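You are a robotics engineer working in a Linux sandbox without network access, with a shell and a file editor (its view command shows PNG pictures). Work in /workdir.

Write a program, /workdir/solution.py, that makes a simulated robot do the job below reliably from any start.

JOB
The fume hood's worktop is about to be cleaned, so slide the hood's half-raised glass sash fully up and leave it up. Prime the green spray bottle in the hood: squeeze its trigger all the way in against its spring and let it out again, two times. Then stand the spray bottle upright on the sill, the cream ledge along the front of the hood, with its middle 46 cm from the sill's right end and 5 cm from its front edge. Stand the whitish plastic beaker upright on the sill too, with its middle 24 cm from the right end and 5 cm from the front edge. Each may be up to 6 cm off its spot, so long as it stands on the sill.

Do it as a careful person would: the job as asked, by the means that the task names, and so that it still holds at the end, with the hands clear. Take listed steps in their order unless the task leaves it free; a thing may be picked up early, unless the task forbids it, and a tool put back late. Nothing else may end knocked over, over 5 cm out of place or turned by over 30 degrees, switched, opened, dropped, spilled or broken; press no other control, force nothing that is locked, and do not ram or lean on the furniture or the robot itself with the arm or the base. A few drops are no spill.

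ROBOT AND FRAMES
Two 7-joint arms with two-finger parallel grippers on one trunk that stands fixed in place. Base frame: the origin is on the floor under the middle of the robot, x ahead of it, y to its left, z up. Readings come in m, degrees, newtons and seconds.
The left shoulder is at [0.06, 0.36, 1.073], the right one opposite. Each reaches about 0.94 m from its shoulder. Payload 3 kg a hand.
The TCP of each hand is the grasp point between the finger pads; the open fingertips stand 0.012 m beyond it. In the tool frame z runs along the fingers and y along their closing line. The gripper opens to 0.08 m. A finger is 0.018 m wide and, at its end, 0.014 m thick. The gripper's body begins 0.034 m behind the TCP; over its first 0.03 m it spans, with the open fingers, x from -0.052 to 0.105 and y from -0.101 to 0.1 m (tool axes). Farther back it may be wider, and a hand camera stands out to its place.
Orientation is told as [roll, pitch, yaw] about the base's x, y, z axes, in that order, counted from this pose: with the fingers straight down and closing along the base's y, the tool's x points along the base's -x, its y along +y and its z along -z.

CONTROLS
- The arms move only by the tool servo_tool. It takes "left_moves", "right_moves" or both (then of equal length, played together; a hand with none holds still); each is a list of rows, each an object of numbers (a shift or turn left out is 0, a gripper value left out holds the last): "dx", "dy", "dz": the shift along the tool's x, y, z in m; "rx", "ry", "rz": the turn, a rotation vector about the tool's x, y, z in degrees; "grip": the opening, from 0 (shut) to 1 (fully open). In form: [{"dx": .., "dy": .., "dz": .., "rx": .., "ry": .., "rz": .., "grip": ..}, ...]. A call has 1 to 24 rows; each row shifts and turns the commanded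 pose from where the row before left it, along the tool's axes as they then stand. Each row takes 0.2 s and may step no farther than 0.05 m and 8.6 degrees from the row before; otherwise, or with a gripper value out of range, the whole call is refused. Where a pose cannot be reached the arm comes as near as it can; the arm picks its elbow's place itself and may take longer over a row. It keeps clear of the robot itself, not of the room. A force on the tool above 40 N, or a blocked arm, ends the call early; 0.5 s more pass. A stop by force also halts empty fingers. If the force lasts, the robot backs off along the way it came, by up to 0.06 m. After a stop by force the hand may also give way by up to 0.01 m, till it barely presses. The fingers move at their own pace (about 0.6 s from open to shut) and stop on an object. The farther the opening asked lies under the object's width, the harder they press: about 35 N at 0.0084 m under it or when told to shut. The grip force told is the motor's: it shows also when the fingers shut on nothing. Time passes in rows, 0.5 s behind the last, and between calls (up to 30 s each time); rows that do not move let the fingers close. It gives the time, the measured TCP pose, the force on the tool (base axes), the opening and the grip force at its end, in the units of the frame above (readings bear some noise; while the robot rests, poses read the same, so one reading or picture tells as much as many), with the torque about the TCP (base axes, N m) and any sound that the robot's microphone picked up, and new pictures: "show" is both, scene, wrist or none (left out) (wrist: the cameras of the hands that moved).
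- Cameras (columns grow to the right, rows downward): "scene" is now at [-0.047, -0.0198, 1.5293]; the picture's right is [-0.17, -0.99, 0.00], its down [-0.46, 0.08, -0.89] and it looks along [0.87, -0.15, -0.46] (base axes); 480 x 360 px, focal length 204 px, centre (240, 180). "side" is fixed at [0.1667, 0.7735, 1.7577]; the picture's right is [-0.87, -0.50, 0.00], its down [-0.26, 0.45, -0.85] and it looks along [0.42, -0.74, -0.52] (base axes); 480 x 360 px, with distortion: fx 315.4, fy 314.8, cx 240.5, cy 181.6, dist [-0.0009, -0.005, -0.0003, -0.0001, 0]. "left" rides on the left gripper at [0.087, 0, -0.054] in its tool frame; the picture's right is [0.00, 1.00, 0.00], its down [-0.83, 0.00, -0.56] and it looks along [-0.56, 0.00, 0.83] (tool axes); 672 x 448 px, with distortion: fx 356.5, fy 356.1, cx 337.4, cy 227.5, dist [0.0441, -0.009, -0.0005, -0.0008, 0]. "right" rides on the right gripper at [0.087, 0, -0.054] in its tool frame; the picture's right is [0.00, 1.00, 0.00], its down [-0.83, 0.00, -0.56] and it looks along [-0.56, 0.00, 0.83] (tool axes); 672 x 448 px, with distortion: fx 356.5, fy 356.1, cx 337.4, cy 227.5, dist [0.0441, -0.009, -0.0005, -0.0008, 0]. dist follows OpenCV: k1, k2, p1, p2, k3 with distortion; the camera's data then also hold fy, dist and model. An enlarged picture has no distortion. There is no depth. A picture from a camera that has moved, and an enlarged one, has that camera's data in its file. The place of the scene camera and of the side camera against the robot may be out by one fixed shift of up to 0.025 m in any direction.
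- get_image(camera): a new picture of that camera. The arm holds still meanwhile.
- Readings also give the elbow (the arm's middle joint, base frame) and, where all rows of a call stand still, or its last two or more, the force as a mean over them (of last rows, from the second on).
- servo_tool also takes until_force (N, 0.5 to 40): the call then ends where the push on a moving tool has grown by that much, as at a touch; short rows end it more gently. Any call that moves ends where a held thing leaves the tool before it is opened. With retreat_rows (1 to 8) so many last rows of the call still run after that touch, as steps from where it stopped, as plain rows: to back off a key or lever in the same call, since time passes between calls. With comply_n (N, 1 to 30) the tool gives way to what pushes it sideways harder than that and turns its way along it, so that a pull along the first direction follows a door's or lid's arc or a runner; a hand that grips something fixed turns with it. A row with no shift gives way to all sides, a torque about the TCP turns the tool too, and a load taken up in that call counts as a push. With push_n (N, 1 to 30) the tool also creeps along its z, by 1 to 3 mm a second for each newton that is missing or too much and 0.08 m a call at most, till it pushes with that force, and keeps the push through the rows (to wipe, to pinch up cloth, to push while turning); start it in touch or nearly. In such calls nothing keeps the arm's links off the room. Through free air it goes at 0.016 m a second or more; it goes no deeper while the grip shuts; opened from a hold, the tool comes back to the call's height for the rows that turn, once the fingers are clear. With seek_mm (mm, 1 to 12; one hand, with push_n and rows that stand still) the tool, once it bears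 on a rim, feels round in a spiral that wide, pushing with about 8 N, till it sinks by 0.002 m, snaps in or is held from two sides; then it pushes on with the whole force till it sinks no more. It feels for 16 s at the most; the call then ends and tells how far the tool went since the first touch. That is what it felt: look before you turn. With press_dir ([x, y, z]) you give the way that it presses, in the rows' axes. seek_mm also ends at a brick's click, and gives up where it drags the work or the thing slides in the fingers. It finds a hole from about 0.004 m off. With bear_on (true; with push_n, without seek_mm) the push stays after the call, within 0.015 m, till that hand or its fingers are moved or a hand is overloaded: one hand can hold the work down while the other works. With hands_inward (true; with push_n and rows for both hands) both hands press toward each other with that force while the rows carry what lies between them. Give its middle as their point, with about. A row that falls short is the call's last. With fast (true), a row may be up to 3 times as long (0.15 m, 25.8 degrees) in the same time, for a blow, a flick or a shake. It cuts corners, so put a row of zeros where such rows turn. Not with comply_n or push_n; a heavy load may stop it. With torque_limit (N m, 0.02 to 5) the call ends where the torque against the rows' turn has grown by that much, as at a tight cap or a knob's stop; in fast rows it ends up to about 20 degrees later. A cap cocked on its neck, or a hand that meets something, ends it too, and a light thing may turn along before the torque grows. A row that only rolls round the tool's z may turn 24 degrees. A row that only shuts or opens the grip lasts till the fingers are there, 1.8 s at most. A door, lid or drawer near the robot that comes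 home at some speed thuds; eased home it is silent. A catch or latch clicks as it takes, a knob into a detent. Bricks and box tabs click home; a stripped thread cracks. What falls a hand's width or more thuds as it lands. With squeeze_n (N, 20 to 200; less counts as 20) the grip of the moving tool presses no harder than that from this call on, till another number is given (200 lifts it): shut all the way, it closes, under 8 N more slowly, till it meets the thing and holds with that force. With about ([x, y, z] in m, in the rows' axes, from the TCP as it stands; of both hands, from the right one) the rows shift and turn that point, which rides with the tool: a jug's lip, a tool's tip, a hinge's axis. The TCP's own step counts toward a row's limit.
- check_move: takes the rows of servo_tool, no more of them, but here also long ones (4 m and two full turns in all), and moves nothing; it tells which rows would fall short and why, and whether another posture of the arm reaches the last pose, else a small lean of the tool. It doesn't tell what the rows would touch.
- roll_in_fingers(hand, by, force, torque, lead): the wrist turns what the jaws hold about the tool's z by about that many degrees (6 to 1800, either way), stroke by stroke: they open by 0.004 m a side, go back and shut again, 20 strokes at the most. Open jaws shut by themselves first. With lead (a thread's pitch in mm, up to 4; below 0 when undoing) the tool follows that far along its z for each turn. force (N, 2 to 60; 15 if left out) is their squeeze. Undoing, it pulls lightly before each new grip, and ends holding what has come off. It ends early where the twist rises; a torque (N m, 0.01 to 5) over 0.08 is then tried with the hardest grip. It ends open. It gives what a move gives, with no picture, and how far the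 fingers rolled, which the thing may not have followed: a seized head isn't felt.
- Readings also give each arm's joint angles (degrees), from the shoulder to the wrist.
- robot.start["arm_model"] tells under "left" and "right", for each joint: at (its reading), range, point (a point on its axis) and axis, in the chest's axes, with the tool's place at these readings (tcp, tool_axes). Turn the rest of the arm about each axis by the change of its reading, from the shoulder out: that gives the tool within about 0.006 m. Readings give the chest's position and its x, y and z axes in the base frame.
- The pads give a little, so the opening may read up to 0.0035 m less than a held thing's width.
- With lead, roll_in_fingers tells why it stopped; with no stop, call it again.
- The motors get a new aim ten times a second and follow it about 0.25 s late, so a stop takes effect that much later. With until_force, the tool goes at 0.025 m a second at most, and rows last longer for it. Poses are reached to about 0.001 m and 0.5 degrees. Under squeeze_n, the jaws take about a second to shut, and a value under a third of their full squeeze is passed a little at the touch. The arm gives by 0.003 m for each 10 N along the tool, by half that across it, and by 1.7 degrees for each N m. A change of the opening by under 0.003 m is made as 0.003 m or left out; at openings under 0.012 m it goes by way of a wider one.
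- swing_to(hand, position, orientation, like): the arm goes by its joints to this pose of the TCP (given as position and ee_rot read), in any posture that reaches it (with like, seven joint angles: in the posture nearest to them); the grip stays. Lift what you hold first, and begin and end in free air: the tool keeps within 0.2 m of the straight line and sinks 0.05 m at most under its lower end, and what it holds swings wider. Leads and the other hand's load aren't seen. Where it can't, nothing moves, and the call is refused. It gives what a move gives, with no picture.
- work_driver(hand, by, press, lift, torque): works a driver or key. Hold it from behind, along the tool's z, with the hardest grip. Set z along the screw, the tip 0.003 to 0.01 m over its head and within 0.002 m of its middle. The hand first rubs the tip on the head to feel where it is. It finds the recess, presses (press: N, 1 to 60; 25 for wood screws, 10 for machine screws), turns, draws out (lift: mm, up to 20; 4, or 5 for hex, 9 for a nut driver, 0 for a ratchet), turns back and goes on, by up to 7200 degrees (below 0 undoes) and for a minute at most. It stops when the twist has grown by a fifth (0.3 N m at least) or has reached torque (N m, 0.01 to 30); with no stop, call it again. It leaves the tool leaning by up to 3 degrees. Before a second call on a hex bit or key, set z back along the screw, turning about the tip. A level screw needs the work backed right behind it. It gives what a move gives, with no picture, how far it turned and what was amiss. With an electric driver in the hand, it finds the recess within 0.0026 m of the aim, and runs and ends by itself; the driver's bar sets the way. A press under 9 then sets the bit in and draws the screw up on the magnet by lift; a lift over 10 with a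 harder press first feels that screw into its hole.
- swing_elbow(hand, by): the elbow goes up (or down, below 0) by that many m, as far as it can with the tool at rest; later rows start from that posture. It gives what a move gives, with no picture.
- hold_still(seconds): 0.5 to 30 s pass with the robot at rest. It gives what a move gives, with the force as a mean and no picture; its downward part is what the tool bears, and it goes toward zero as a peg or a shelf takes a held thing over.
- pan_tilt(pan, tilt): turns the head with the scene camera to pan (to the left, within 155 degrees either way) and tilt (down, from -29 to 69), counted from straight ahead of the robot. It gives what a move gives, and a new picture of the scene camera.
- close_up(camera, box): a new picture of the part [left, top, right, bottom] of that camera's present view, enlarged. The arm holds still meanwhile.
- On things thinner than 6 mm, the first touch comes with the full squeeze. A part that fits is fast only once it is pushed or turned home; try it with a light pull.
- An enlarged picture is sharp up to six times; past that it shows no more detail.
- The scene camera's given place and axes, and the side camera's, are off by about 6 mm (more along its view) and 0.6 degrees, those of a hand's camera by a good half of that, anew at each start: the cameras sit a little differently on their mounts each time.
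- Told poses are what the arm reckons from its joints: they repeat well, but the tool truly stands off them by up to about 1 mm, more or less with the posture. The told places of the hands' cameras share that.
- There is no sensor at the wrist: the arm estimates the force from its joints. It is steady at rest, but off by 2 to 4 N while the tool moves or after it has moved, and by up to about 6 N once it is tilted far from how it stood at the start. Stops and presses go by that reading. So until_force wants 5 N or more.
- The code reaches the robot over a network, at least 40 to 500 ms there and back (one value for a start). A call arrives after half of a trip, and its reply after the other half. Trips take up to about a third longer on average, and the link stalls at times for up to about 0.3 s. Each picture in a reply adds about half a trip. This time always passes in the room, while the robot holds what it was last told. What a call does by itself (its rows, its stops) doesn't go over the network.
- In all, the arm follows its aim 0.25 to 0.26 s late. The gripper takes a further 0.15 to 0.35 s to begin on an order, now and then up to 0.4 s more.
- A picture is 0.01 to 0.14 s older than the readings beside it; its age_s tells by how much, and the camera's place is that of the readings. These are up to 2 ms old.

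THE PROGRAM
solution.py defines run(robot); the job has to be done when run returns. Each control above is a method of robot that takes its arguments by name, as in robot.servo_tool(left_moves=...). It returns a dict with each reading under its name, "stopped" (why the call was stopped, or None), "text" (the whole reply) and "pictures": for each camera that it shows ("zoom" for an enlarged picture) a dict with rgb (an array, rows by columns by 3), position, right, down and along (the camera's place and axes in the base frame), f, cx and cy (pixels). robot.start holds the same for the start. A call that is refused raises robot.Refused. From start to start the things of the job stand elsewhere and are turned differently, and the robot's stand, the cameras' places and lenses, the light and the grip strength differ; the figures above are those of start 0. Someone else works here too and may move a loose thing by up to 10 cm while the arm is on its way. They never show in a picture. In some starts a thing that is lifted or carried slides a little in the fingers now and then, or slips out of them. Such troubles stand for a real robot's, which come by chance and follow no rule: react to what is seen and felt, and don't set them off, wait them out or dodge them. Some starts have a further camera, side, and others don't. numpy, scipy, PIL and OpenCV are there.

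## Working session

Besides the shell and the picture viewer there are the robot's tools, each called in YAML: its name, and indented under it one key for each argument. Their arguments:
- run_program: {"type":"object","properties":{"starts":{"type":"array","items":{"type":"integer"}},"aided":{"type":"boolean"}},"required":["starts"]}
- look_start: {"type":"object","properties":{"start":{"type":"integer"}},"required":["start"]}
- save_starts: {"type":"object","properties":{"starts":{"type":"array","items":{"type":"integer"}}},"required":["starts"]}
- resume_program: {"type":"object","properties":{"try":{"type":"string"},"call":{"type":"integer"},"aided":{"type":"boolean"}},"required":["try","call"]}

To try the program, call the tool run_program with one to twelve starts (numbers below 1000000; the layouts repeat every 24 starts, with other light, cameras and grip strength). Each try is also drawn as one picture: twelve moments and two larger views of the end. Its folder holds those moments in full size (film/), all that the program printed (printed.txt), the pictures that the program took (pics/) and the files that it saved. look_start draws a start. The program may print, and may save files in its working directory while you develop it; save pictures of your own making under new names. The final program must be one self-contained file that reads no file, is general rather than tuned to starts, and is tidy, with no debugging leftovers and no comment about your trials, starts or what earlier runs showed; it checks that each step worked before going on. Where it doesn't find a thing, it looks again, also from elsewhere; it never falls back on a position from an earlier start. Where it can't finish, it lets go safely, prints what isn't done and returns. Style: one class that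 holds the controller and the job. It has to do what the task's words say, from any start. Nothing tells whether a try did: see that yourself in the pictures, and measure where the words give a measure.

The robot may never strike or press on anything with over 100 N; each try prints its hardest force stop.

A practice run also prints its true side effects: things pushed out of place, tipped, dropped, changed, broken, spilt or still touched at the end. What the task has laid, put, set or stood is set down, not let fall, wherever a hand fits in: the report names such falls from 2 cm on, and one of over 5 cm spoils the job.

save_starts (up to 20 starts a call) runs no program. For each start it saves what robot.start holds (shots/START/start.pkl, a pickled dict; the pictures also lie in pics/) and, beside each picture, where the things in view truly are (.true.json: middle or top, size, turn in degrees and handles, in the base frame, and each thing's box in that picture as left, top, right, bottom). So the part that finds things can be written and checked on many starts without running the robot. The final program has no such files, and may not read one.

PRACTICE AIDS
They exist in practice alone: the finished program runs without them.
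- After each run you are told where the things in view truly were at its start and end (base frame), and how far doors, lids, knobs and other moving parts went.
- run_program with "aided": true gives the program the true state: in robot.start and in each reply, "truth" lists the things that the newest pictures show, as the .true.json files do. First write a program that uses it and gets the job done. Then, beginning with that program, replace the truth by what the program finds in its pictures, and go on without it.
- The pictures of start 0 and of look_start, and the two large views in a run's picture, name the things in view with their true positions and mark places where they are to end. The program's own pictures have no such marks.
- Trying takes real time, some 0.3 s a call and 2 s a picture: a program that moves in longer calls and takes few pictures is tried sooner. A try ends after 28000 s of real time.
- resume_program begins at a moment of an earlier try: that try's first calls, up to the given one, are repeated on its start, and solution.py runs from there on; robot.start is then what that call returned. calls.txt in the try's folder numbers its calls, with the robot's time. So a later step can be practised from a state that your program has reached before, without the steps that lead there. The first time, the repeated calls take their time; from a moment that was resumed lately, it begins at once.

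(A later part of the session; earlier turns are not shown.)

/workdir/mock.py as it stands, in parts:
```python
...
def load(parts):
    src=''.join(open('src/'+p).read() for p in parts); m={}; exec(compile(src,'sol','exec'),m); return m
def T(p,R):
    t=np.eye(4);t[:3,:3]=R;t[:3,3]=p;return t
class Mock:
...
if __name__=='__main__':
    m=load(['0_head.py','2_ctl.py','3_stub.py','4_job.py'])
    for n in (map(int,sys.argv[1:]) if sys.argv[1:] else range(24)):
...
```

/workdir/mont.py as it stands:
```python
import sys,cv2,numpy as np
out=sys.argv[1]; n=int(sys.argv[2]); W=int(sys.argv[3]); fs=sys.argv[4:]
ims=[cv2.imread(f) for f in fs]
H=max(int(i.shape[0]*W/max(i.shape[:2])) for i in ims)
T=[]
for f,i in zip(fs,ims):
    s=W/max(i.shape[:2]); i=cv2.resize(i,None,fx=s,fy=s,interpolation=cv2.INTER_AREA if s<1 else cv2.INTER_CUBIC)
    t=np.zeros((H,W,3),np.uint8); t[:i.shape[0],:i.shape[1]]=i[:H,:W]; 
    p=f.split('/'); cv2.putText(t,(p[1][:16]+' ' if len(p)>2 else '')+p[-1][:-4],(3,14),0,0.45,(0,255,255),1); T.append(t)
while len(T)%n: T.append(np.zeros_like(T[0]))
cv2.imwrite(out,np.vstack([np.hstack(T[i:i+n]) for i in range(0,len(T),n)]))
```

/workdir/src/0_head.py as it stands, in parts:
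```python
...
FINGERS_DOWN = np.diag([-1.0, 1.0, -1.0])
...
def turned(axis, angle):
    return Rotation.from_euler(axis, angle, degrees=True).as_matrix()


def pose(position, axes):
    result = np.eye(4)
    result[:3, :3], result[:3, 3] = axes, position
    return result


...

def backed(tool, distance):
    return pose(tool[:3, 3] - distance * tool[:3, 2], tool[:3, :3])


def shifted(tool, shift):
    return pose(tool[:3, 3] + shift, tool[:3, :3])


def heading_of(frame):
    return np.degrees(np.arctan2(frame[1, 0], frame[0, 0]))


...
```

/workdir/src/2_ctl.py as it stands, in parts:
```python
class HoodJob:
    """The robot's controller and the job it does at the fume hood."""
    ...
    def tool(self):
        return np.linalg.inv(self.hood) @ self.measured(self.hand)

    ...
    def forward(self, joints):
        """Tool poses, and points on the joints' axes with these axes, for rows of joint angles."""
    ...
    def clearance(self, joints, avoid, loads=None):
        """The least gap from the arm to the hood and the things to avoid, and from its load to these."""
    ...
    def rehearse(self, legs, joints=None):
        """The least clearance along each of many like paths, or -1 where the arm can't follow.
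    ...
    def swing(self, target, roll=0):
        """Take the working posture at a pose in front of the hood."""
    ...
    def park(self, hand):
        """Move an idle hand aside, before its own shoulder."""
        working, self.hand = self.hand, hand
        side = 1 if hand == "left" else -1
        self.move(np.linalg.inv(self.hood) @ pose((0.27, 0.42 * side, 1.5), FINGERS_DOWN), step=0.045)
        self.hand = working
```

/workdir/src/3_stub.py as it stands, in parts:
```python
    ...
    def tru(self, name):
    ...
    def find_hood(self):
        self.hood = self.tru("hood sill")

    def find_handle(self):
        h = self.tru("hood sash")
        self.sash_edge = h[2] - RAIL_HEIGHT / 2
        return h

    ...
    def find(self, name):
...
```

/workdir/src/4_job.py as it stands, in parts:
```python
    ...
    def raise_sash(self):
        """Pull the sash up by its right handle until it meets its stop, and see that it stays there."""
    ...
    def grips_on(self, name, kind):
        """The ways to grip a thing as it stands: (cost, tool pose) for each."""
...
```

View /workdir/tmp/m.png

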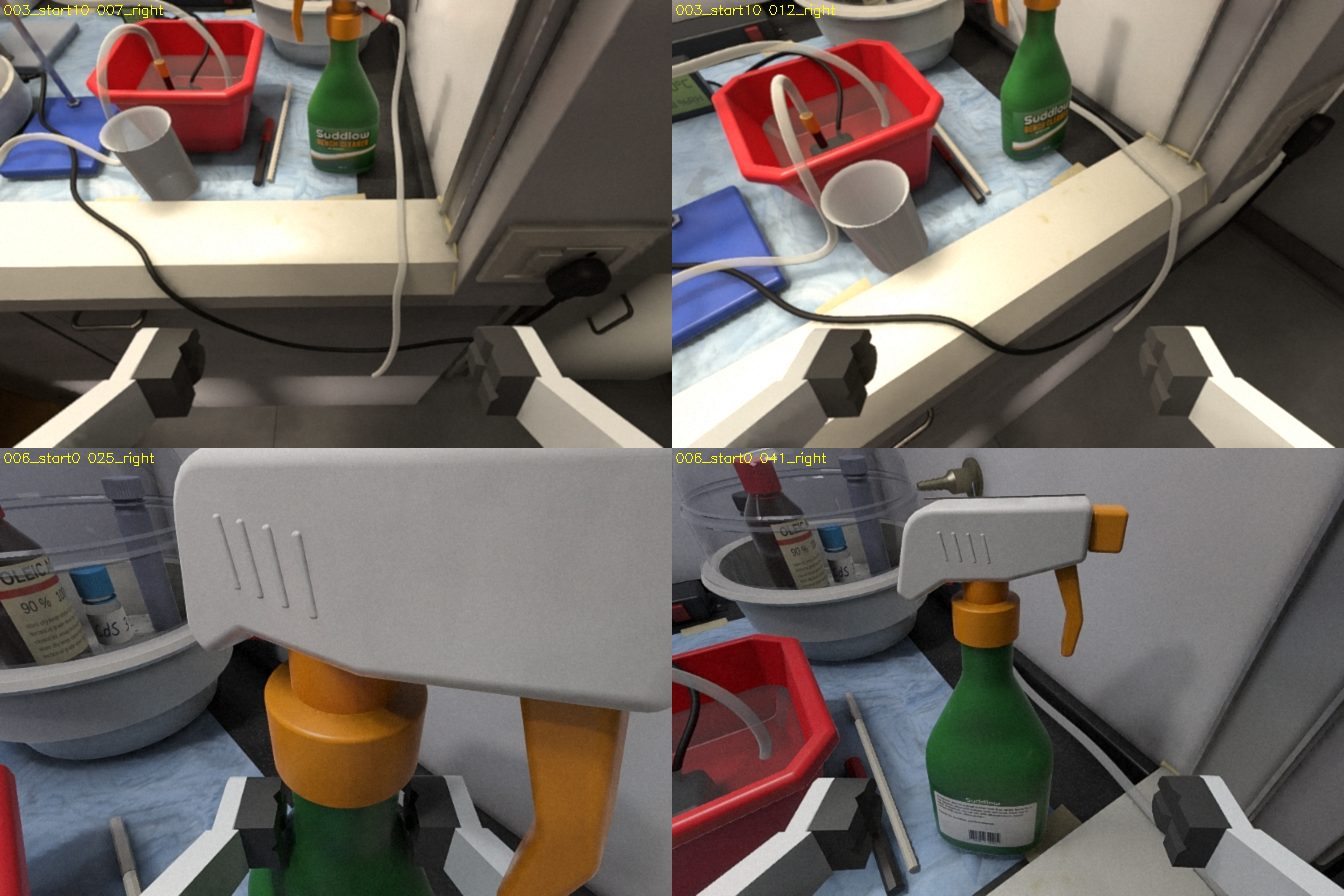

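```bash
cd /workdir; OMP_NUM_THREADS=1 python3 mock.py 0 1 2 3 10 12 14 19 20 22; OMP_NUM_THREADS=1 python3 mock.py 1
```

```text
0 The job is done.
    sim 105s cpu 6.1s swingr | neck h-40p0>h-0p0 n229 | trig h-41p3 | trig h-41p3 | neck h-30p-0>h10p-0 n269@0.047,0.460 | wall h20p30>h20p30 n0@0.047,0.240
1 Stopped because the bottle can't be gripped where it stands. Not done: priming the spray bottle, standing the spray bottle on the sill, standing the beaker on the sill.
    sim 31s cpu 6.0s swingr
2 The job is done.
    sim 105s cpu 7.8s swingr | neck h-50p0>h-5p0 n28 | trig h-56p3 | trig h-56p3 | neck h-40p-0>h20p-0 n88@0.047,0.460 | wall h10p30>h10p30 n360@0.047,0.240
3 The job is done.
    sim 123s cpu 9.1s swingr | head h-10p60>h-55p60 n125 | neck h-5p-0>h-55p-0 n75 | trig h-15p3 | trig h-15p3 | neck h-25p-0>h-10p-0 n90@0.047,0.460 | wall h20p30>h20p30 n0@0.047,0.240
10 The job is done.
    sim 91s cpu 4.6s swingr | trig h-11p3 | trig h-11p3 | neck h-20p0>h-20p0 n88@0.047,0.460 | wall h20p30>h20p30 n360@0.047,0.240
12 Stopped because the bottle can't be gripped where it stands. Not done: priming the spray bottle, standing the spray bottle on the sill, standing the beaker on the sill.
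    sim 31s cpu 6.5s swingr
14 Stopped because the bottle can't be gripped where it stands. Not done: priming the spray bottle, standing the spray bottle on the sill, standing the beaker on the sill.
    sim 30s cpu 6.4s swingr
19 Stopped because the bottle can't be gripped where it stands. Not done: priming the spray bottle, standing the spray bottle on the sill, standing the beaker on the sill.
    sim 30s cpu 6.4s swingr
20 The job is done.
    sim 91s cpu 4.5s swingr | trig h-47p3 | trig h-47p3 | neck h-25p0>h20p0 n88@0.047,0.460 | wall h10p30>h10p30 n360@0.047,0.240
22 The job is done.
    sim 106s cpu 6.0s swingr | neck h-50p0>h-10p0 n33 | trig h-54p3 | trig h-54p3 | neck h-35p-0>h20p-0 n88@0.047,0.460 | wall h10p30>h-0p30 n35@0.047,0.240
1     left [-0.436  0.78   1.5  ] h-43p90 [ 35. -36. -17.  78. -15. 136.  10.]
    right [-0.095  0.184  1.267] h0p0 [  36.  -19.  -14.  131. -135.   33.   44.]
    right [-0.01   0.184  1.267] h0p-0 [  36.   -5.  -19.  115. -139.   27.   51.]
    right [0.015 0.184 1.267] h0p-0 [  36.   -0.  -20.  110. -140.   25.   52.]
    right [0.015 0.184 1.267] h0p-0 [  36.   -0.  -20.  110. -140.   25.   52.]
    right [0.015 0.184 1.279] h0p-0 [  36.   -0.  -20.  109. -138.   24.   51.]
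    right [0.015 0.184 1.379] h0p-0 [  35.   -2.  -21.   99. -119.   16.   29.]
    right [0.015 0.184 1.465] h0p-0 [ 34.  -1. -22.  91. -93.  12.   3.]
    right [-0.055  0.184  1.465] h0p-0 [ 36. -14. -18. 105. -98.  19.   4.]
    right [-0.088  0.22   1.156] h-5p17 [  33.   -9.   -9.  131. -113.   31.  -56.]
    right [-0.046  0.33   1.096] h-35p7 [ 43.  22.   1. 105. -91.  78. -54.]
Stopped because the bottle can't be gripped where it stands. Not done: priming the spray bottle, standing the spray bottle on the sill, standing the beaker on the sill.
    sim 31s cpu 5.9s swingr
```

```bash
cd /workdir; cat > tmp/dbg.py <<'E'
import sys; sys.path.insert(0,'.')
from mock import *
m=load(['0_head.py','2_ctl.py','3_stub.py','4_job.py'])
J=m['HoodJob']
for n in (1,12,14,19):
    r=Mock(n); j=J(r); j.find_hood(); j.park('left'); j.raise_sash(); b=j.find('bottle')
    print(n,b[:3,3].round(3),m['heading_of'](b),'shoulder',(np.linalg.inv(j.hood)@[.06,-.36,1.073,1]).round(3))
    for c,hold in j.grips_on('bottle','head'):
        every=['sash','bottle','beaker']
        for way in [[], [m['backed'](j.tool, 0.06)], [m['aimed']((-0.04, 0.27, 1.2), -15, 15)], [m['aimed']((-0.02, 0.3, 1.27), -5, 40)]]:
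            legs=[([w],every,None) for w in way]+[([m['backed'](hold,.1)],every,None),([hold],['sash','beaker'],None)]
            print('  ',c,len(way),[j.rehearse(legs[:k+1]).round(3)[0] for k in range(len(legs))])
E
OMP_NUM_THREADS=1 python3 tmp/dbg.py
```

```text
1 [0.173 0.126 0.896] 154.0 shoulder [-0.645  0.     1.073  1.   ]
   8 0 [np.float64(-0.005), np.float64(-0.005)]
   8 1 [np.float64(0.168), np.float64(-0.005), np.float64(-0.005)]
   8 1 [np.float64(0.144), np.float64(-0.005), np.float64(-0.005)]
   8 1 [np.float64(0.043), np.float64(-0.005), np.float64(-0.005)]
   16 0 [np.float64(-0.005), np.float64(-0.005)]
   16 1 [np.float64(0.168), np.float64(-0.005), np.float64(-0.005)]
   16 1 [np.float64(0.144), np.float64(-0.005), np.float64(-0.005)]
   16 1 [np.float64(0.043), np.float64(-0.007), np.float64(-0.007)]
   24 0 [np.float64(-0.005), np.float64(-0.005)]
   24 1 [np.float64(0.168), np.float64(-0.005), np.float64(-0.005)]
   24 1 [np.float64(0.144), np.float64(-0.004), np.float64(-0.004)]
   24 1 [np.float64(0.043), np.float64(-0.009), np.float64(-0.009)]
   32 0 [np.float64(-1.0), np.float64(-1.0)]
   32 1 [np.float64(0.168), np.float64(-1.0), np.float64(-1.0)]
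   32 1 [np.float64(0.144), np.float64(-1.0), np.float64(-1.0)]
   32 1 [np.float64(0.043), np.float64(-1.0), np.float64(-1.0)]
   16 0 [np.float64(-0.005), np.float64(-0.005)]
   16 1 [np.float64(0.168), np.float64(-0.005), np.float64(-0.005)]
   16 1 [np.float64(0.144), np.float64(-0.005), np.float64(-0.005)]
   16 1 [np.float64(0.043), np.float64(-0.005), np.float64(-0.005)]
12 [0.158 0.117 0.896] 143.0 shoulder [-0.595 -0.05   1.073  1.   ]
   8 0 [np.float64(-0.005), np.float64(-0.005)]
   8 1 [np.float64(0.168), np.float64(-0.005), np.float64(-0.005)]
   8 1 [np.float64(0.144), np.float64(-0.005), np.float64(-0.005)]
   8 1 [np.float64(0.043), np.float64(-0.005), np.float64(-0.005)]
   16 0 [np.float64(-0.005), np.float64(-0.005)]
   16 1 [np.float64(0.168), np.float64(-0.005), np.float64(-0.005)]
   16 1 [np.float64(0.144), np.float64(-0.005), np.float64(-0.005)]
   16 1 [np.float64(0.043), np.float64(-0.008), np.float64(-0.008)]
   24 0 [np.float64(-0.005), np.float64(-0.005)]
   24 1 [np.float64(0.168), np.float64(-0.005), np.float64(-0.005)]
   24 1 [np.float64(0.144), np.float64(-0.005), np.float64(-0.005)]
   24 1 [np.float64(0.043), np.float64(-0.009), np.float64(-0.009)]
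   32 0 [np.float64(-0.006), np.float64(-0.006)]
   32 1 [np.float64(0.168), np.float64(-0.006), np.float64(-0.006)]
   32 1 [np.float64(0.144), np.float64(-0.005), np.float64(-0.005)]
   32 1 [np.float64(0.043), np.float64(-0.01), np.float64(-0.01)]
   16 0 [np.float64(-0.005), np.float64(-0.005)]
   16 1 [np.float64(0.168), np.float64(-0.005), np.float64(-0.005)]
   16 1 [np.float64(0.144), np.float64(-0.005), np.float64(-0.005)]
   16 1 [np.float64(0.043), np.float64(-0.005), np.float64(-0.005)]
14 [0.168 0.101 0.896] 172.0 shoulder [-0.595 -0.1    1.073  1.   ]
   8 0 [np.float64(-0.004), np.float64(-0.008)]
   8 1 [np.float64(0.168), np.float64(-0.004), np.float64(-0.007)]
   8 1 [np.float64(0.143), np.float64(-0.004), np.float64(-0.006)]
   8 1 [np.float64(0.042), np.float64(-0.004), np.float64(-0.007)]
   16 0 [np.float64(-0.005), np.float64(-0.005)]
   16 1 [np.float64(0.168), np.float64(-0.005), np.float64(-0.005)]
   16 1 [np.float64(0.143), np.float64(-0.005), np.float64(-0.005)]
   16 1 [np.float64(0.042), np.float64(-0.005), np.float64(-0.005)]
   24 0 [np.float64(-0.005), np.float64(-0.005)]
   24 1 [np.float64(0.168), np.float64(-0.005), np.float64(-0.005)]
   24 1 [np.float64(0.143), np.float64(-0.005), np.float64(-0.005)]
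   24 1 [np.float64(0.042), np.float64(-0.005), np.float64(-0.005)]
   32 0 [np.float64(-0.005), np.float64(-0.005)]
   32 1 [np.float64(0.168), np.float64(-0.005), np.float64(-0.005)]
   32 1 [np.float64(0.143), np.float64(-0.005), np.float64(-0.005)]
   32 1 [np.float64(0.042), np.float64(-0.006), np.float64(-0.006)]
   16 0 [np.float64(-0.017), np.float64(-0.017)]
   16 1 [np.float64(0.168), np.float64(-0.017), np.float64(-0.017)]
   16 1 [np.float64(0.143), np.float64(-0.016), np.float64(-0.016)]
   16 1 [np.float64(0.042), np.float64(-0.017), np.float64(-0.017)]
19 [0.151 0.129 0.896] 168.0 shoulder [-0.495 -0.2    1.073  1.   ]
   8 0 [np.float64(0.002), np.float64(0.002)]
   8 1 [np.float64(0.17), np.float64(0.002), np.float64(0.002)]
   8 1 [np.float64(0.143), np.float64(0.002), np.float64(0.002)]
   8 1 [np.float64(0.042), np.float64(0.002), np.float64(0.002)]
   16 0 [np.float64(-0.001), np.float64(-0.001)]
   16 1 [np.float64(0.17), np.float64(-0.001), np.float64(-0.001)]
   16 1 [np.float64(0.143), np.float64(-0.001), np.float64(-0.001)]
   16 1 [np.float64(0.042), np.float64(-0.001), np.float64(-0.001)]
   24 0 [np.float64(-0.004), np.float64(-0.004)]
   24 1 [np.float64(0.17), np.float64(-0.004), np.float64(-0.004)]
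   24 1 [np.float64(0.143), np.float64(-0.004), np.float64(-0.004)]
   24 1 [np.float64(0.042), np.float64(-0.004), np.float64(-0.004)]
   32 0 [np.float64(-0.005), np.float64(-0.005)]
   32 1 [np.float64(0.17), np.float64(-0.005), np.float64(-0.005)]
   32 1 [np.float64(0.143), np.float64(-0.005), np.float64(-0.005)]
   32 1 [np.float64(0.042), np.float64(-0.005), np.float64(-0.005)]
   16 0 [np.float64(0.004), np.float64(0.004)]
   16 1 [np.float64(0.17), np.float64(0.004), np.float64(0.004)]
   16 1 [np.float64(0.143), np.float64(0.004), np.float64(0.004)]
   16 1 [np.float64(0.042), np.float64(0.004), np.float64(0.004)]
```

```bash
cd /workdir; ls runs/005_start0/pics runs/004_start0/pics | grep png | tr '\n' ' '; python3 mont.py tmp/m.png 3 560 shots/0/pics/000_right.png shots/0/pics/000_left.png shots/22/pics/000_right.png shots/22/pics/000_left.png shots/19/pics/000_right.png shots/1/pics/000_right.png runs/005_start0/pics/018_right.png runs/005_start0/pics/021_right.png runs/003_start10/pics/002_right.png
```

```text
000_left.png 000_right.png 000_scene.png 000_side.png 000_left.png 000_right.png 000_scene.png 000_side.png 007_left.png 008_zoom.png 013_left.png 014_zoom.png 018_right.png 021_right.png 038_right.png 039_scene.png 050_right.png 
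```

View /workdir/tmp/m.png

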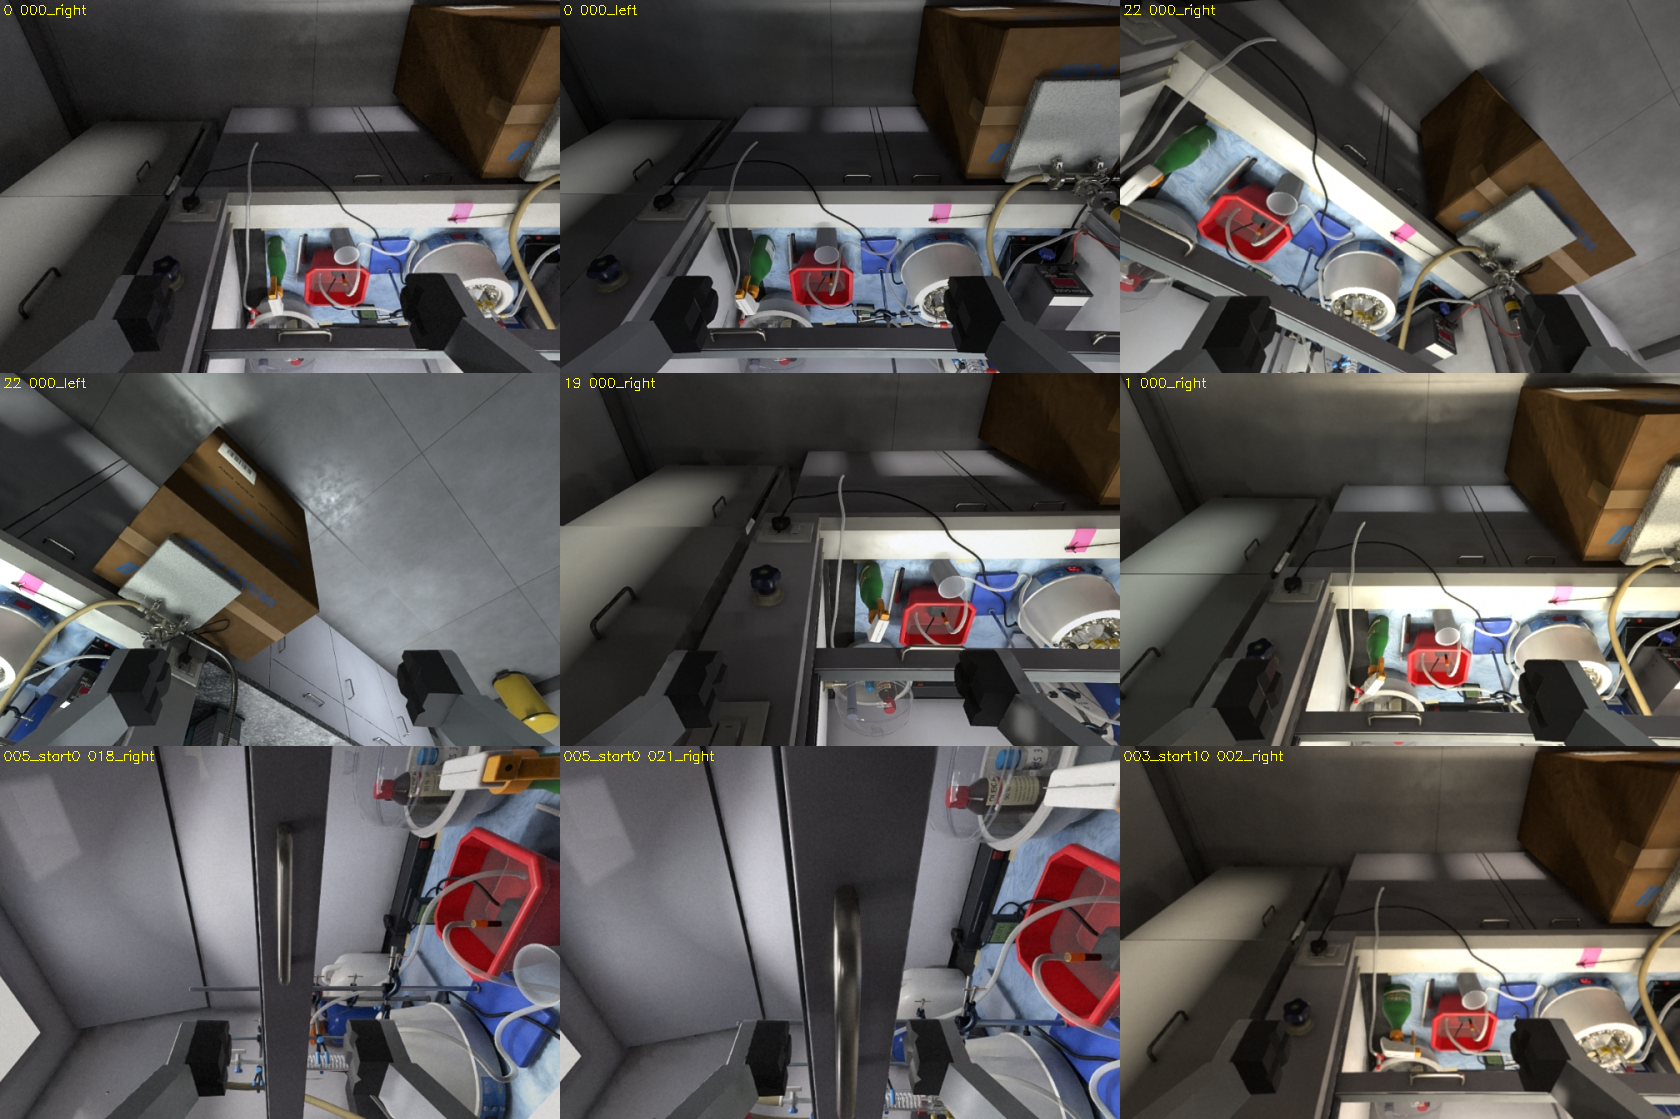

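```bash
cd /workdir; python3 - <<'E'
import re
p='src/0_head.py'; s=open(p).read()
s=s.replace('''def backed(tool, distance):
    return pose(tool[:3, 3] - distance * tool[:3, 2], tool[:3, :3])
''','''def backed(tool, distance):
    """The tool drawn back from what it points at, rising by 30 degrees at the most."""
    way = tool[:3, 2].copy()
    way[2] = max(way[2], -0.577 * np.linalg.norm(way[:2]))
    return pose(tool[:3, 3] - distance * way / np.linalg.norm(way), tool[:3, :3])
''')
open(p,'w').write(s)
E
OMP_NUM_THREADS=1 python3 mock.py 1 3 4 8 12 14 17 19 21
cat > tmp/dbg.py <<'E'
import sys; sys.path.insert(0,'.')
from mock import *
m=load(['0_head.py','2_ctl.py','3_stub.py','4_job.py'])
J=m['HoodJob']
for n in range(24):
    r=Mock(n); j=J(r); j.find_hood(); j.park('left'); h=j.find_handle(); q0=j.joints
    hold=m['aimed'](h,0,0,90)
    for back in (.11,.08,.06):
        if j.swing(m['backed'](hold,back),roll=90): break
    q=np.linspace(q0,j.joints,30); c=j.clearance(q,['sash']); T=j.forward(q)[0]
    print(n,(np.linalg.inv(j.hood)@[.06,-.36,1.073,1]).round(2)[:2],back,np.degrees(j.joints).round(),c.min().round(3),c.argmin(),T[:,0,3].max().round(3),T[:,1,3].max().round(2),T[:,2,3].min().round(2))
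E
OMP_NUM_THREADS=1 python3 tmp/dbg.py
```

```text
1 The job is done.
    sim 123s cpu 7.7s swingr | head h-26p60>h-60p60 n120 | neck h-5p-0>h-50p-0 n75 | trig h-15p3 | trig h-15p3 | neck h-25p-0>h-10p-0 n90@0.047,0.460 | wall h10p30>h10p30 n0@0.047,0.240
3 The job is done.
    sim 123s cpu 8.7s swingr | head h-18p60>h-60p60 n120 | neck h-5p-0>h-50p-0 n75 | trig h-15p3 | trig h-15p3 | neck h-25p-0>h-10p-0 n90@0.047,0.460 | wall h20p30>h20p30 n360@0.047,0.240
4 The job is done.
    sim 105s cpu 6.8s swingr | neck h-50p0>h-5p0 n231 | trig h-39p3 | trig h-39p3 | neck h-30p-0>h10p-0 n271@0.047,0.460 | wall h20p30>h10p30 n350@0.047,0.240
8 The job is done.
    sim 123s cpu 8.6s swingr | head h-18p60>h-55p60 n125 | neck h0p-0>h-50p-0 n75 | trig h-15p3 | trig h-15p3 | neck h-25p-0>h-10p-0 n90@0.047,0.460 | wall h10p30>h10p30 n0@0.047,0.240
12 The job is done.
    sim 122s cpu 8.5s swingr | head h-37p60>h-65p60 n115 | neck h0p-0>h-50p-0 n65 | trig h-25p3 | trig h-25p3 | neck h-25p-0>h-0p-0 n90@0.047,0.460 | wall h10p30>h10p30 n360@0.047,0.240
14 The job is done.
    sim 122s cpu 9.2s swingr | head h-24p60>h-60p60 n120 | neck h-5p-0>h-50p-0 n75 | trig h-15p3 | trig h-15p3 | neck h-15p-0>h-0p-0 n90@0.047,0.460 | wall h20p30>h20p30 n360@0.047,0.240
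17 The job is done.
    sim 105s cpu 6.5s swingr | neck h-40p0>h-0p0 n238 | trig h-32p3 | trig h-32p3 | neck h-20p-0>h10p-0 n268@0.047,0.460 | wall h20p30>h20p30 n360@0.047,0.240
19 The job is done.
    sim 123s cpu 9.7s swingr | head h-12p60>h-65p60 n115 | neck h-5p-0>h-50p-0 n70 | trig h-20p3 | trig h-20p3 | neck h-30p-0>h-10p-0 n90@0.047,0.460 | wall h10p30>h10p30 n0@0.047,0.240
21 The job is done.
    sim 106s cpu 6.7s swingr | neck h-60p0>h-5p0 n230 | trig h-40p3 | trig h-40p3 | neck h-30p-0>h10p-0 n270@0.047,0.460 | wall h20p30>h20p30 n0@0.047,0.240
0 [-0.64 -0.1 ] 0.11 [  42.  -11.   -9.  125. -123.   41.   38.] 0.068 23 -0.079 0.18 1.27
1 [-0.64  0.  ] 0.11 [  36.  -19.  -14.  131. -134.   33.   44.] 0.065 24 -0.079 0.2 1.27
2 [-0.64  0.  ] 0.11 [  36.  -19.  -14.  131. -135.   33.   44.] 0.064 23 -0.078 0.21 1.27
3 [-0.6 -0.1] 0.11 [  44.  -19.   -7.  133. -119.   44.   35.] 0.063 23 -0.073 0.18 1.27
4 [-0.6  0. ] 0.11 [  37.  -28.  -12.  140. -130.   35.   40.] 0.058 23 -0.072 0.2 1.27
5 [-0.49 -0.2 ] 0.11 [  54.  -18.    4.  133. -104.   60.   29.] 0.047 16 -0.054 0.18 1.27
6 [-0.64 -0.1 ] 0.11 [  42.  -12.   -9.  125. -123.   41.   38.] 0.069 24 -0.08 0.18 1.27
7 [-0.64 -0.05] 0.11 [  39.  -16.  -12.  129. -128.   37.   41.] 0.07 24 -0.081 0.19 1.27
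8 [-0.64 -0.05] 0.11 [  39.  -16.  -12.  129. -128.   37.   41.] 0.067 24 -0.079 0.18 1.27
9 [-0.6  0. ] 0.11 [  37.  -28.  -12.  140. -130.   35.   40.] 0.059 23 -0.072 0.19 1.27
10 [-0.6  -0.05] 0.11 [  41.  -24.   -9.  137. -124.   40.   37.] 0.062 23 -0.074 0.19 1.27
11 [-0.6 -0.1] 0.11 [  44.  -19.   -7.  133. -119.   44.   35.] 0.062 23 -0.072 0.19 1.27
12 [-0.6  -0.05] 0.11 [  41.  -24.   -9.  137. -124.   40.   37.] 0.059 23 -0.071 0.18 1.27
13 [-0.69 -0.05] 0.11 [  38.   -8.  -13.  120. -130.   33.   44.] 0.075 25 -0.086 0.18 1.27
14 [-0.6 -0.1] 0.11 [  44.  -19.   -7.  133. -119.   44.   35.] 0.062 23 -0.072 0.18 1.27
15 [-0.54 -0.05] 0.11 [  42.  -32.   -6.  144. -120.   43.   34.] 0.052 22 -0.064 0.19 1.27
16 [-0.64 -0.05] 0.11 [  39.  -16.  -12.  129. -128.   37.   41.] 0.066 24 -0.079 0.18 1.27
17 [-0.69 -0.1 ] 0.11 [  41.   -4.  -11.  116. -125.   37.   40.] 0.077 25 -0.087 0.19 1.27
18 [-0.54 -0.05] 0.11 [  42.  -32.   -6.  144. -119.   43.   34.] 0.055 22 -0.066 0.19 1.27
19 [-0.49 -0.2 ] 0.11 [  54.  -18.    4.  133. -104.   60.   29.] 0.041 17 -0.054 0.19 1.27
20 [-0.64  0.  ] 0.11 [  36.  -20.  -14.  131. -134.   33.   44.] 0.065 24 -0.079 0.2 1.27
21 [-0.54 -0.15] 0.11 [  49.  -20.   -2.  134. -111.   52.   32.] 0.054 21 -0.062 0.18 1.27
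22 [-0.41  0.1 ] 0.08 [ -23.  -68.  -10.  165. -119.   20.   21.] 0.026 22 -0.037 0.28 1.27
23 [-0.6 -0.1] 0.11 [  44.  -19.   -7.  133. -119.   44.   35.] 0.063 23 -0.073 0.18 1.27
```

```bash
cd /workdir; cat > src/9_dev.py <<'E'


# ---------------------------------------------------------------- dev wrapper
import pickle, time
class Dev:
    def __init__(s, robot):
        s.r = robot; s.start = robot.start; s.Refused = robot.Refused; s.truth_db = {}; s.n = 0; s.job = None; s.seen = []
        s.note(robot.start)
    def note(s, o):
        t = o.get("truth")
        if t:
            s.seen = []
            for k in (t["things"] if isinstance(t, dict) else t):
                s.truth_db[k["name"]] = k; s.seen.append(k["name"])
    def __getattr__(s, name):
        def call(**k):
            o = getattr(s.r, name)(**k); s.n += 1; s.note(o); j = s.job; h = j.hand
            t = np.linalg.inv(j.hood) @ pose(o.get(h + "_position", j.reading[h + "_position"]), turned("xyz", o.get(h + "_ee_rot", j.reading[h + "_ee_rot"])) @ FINGERS_DOWN)
            rows = k.get(h + "_moves") or []
            opts = {a: b for a, b in k.items() if not a.endswith("moves") and a not in ("position", "orientation", "like", "hand")}
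            snd = [l for l in o["text"].splitlines() if "sound" in l.lower() or "heard" in l.lower()]
            print(f"{s.n:3d} t={o.get('t', 0):6.1f} {name[:9]:9s} {len(rows):2d} {h[0]} p={t[:3, 3].round(4)} h={np.degrees(np.arctan2(t[1, 2], t[0, 2])):.0f} pi={np.degrees(-np.arcsin(t[2, 2])):.0f}",
                  f"F={o.get(h + '_ft_force')} w={o.get(h + '_width')} g={o.get(h + '_gripper_force')}", opts or "", o["stopped"] or "", snd or "")
            return o
        return call
    def log(s, tag, pic, job):
        with open(f"log_{s.n:03d}.pkl", "wb") as f:
            pickle.dump(dict(tag=tag, pic=pic, truth={k: s.truth_db[k] for k in s.truth_db}, seen=s.seen, hood=job.hood, reading={k: v for k, v in job.reading.items() if k not in ("pictures",)}), f)
        out = []
        for name in ("bench cleaner bottle", "plastic beaker"):
            if name in s.seen:
                T = HoodJob.tru(job, name); t = s.truth_db[name]
                out.append(f"{name[-6:]} {T[:3, 3].round(4)} n={heading_of(T):.0f} tilt={t['tilt']}")
        print("      PIC", tag, "|", " | ".join(out))


def run(robot):
    np.set_printoptions(suppress=True)
    d = Dev(robot); d.job = HoodJob(d); t = time.process_time()
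    d.job.run()
    print("cpu", time.process_time() - t)
E
cat src/0_head.py src/2_ctl.py src/3_stub.py src/4_job.py src/9_dev.py > solution.py; python3 -c "import solution"
```

```text
(no output)
```

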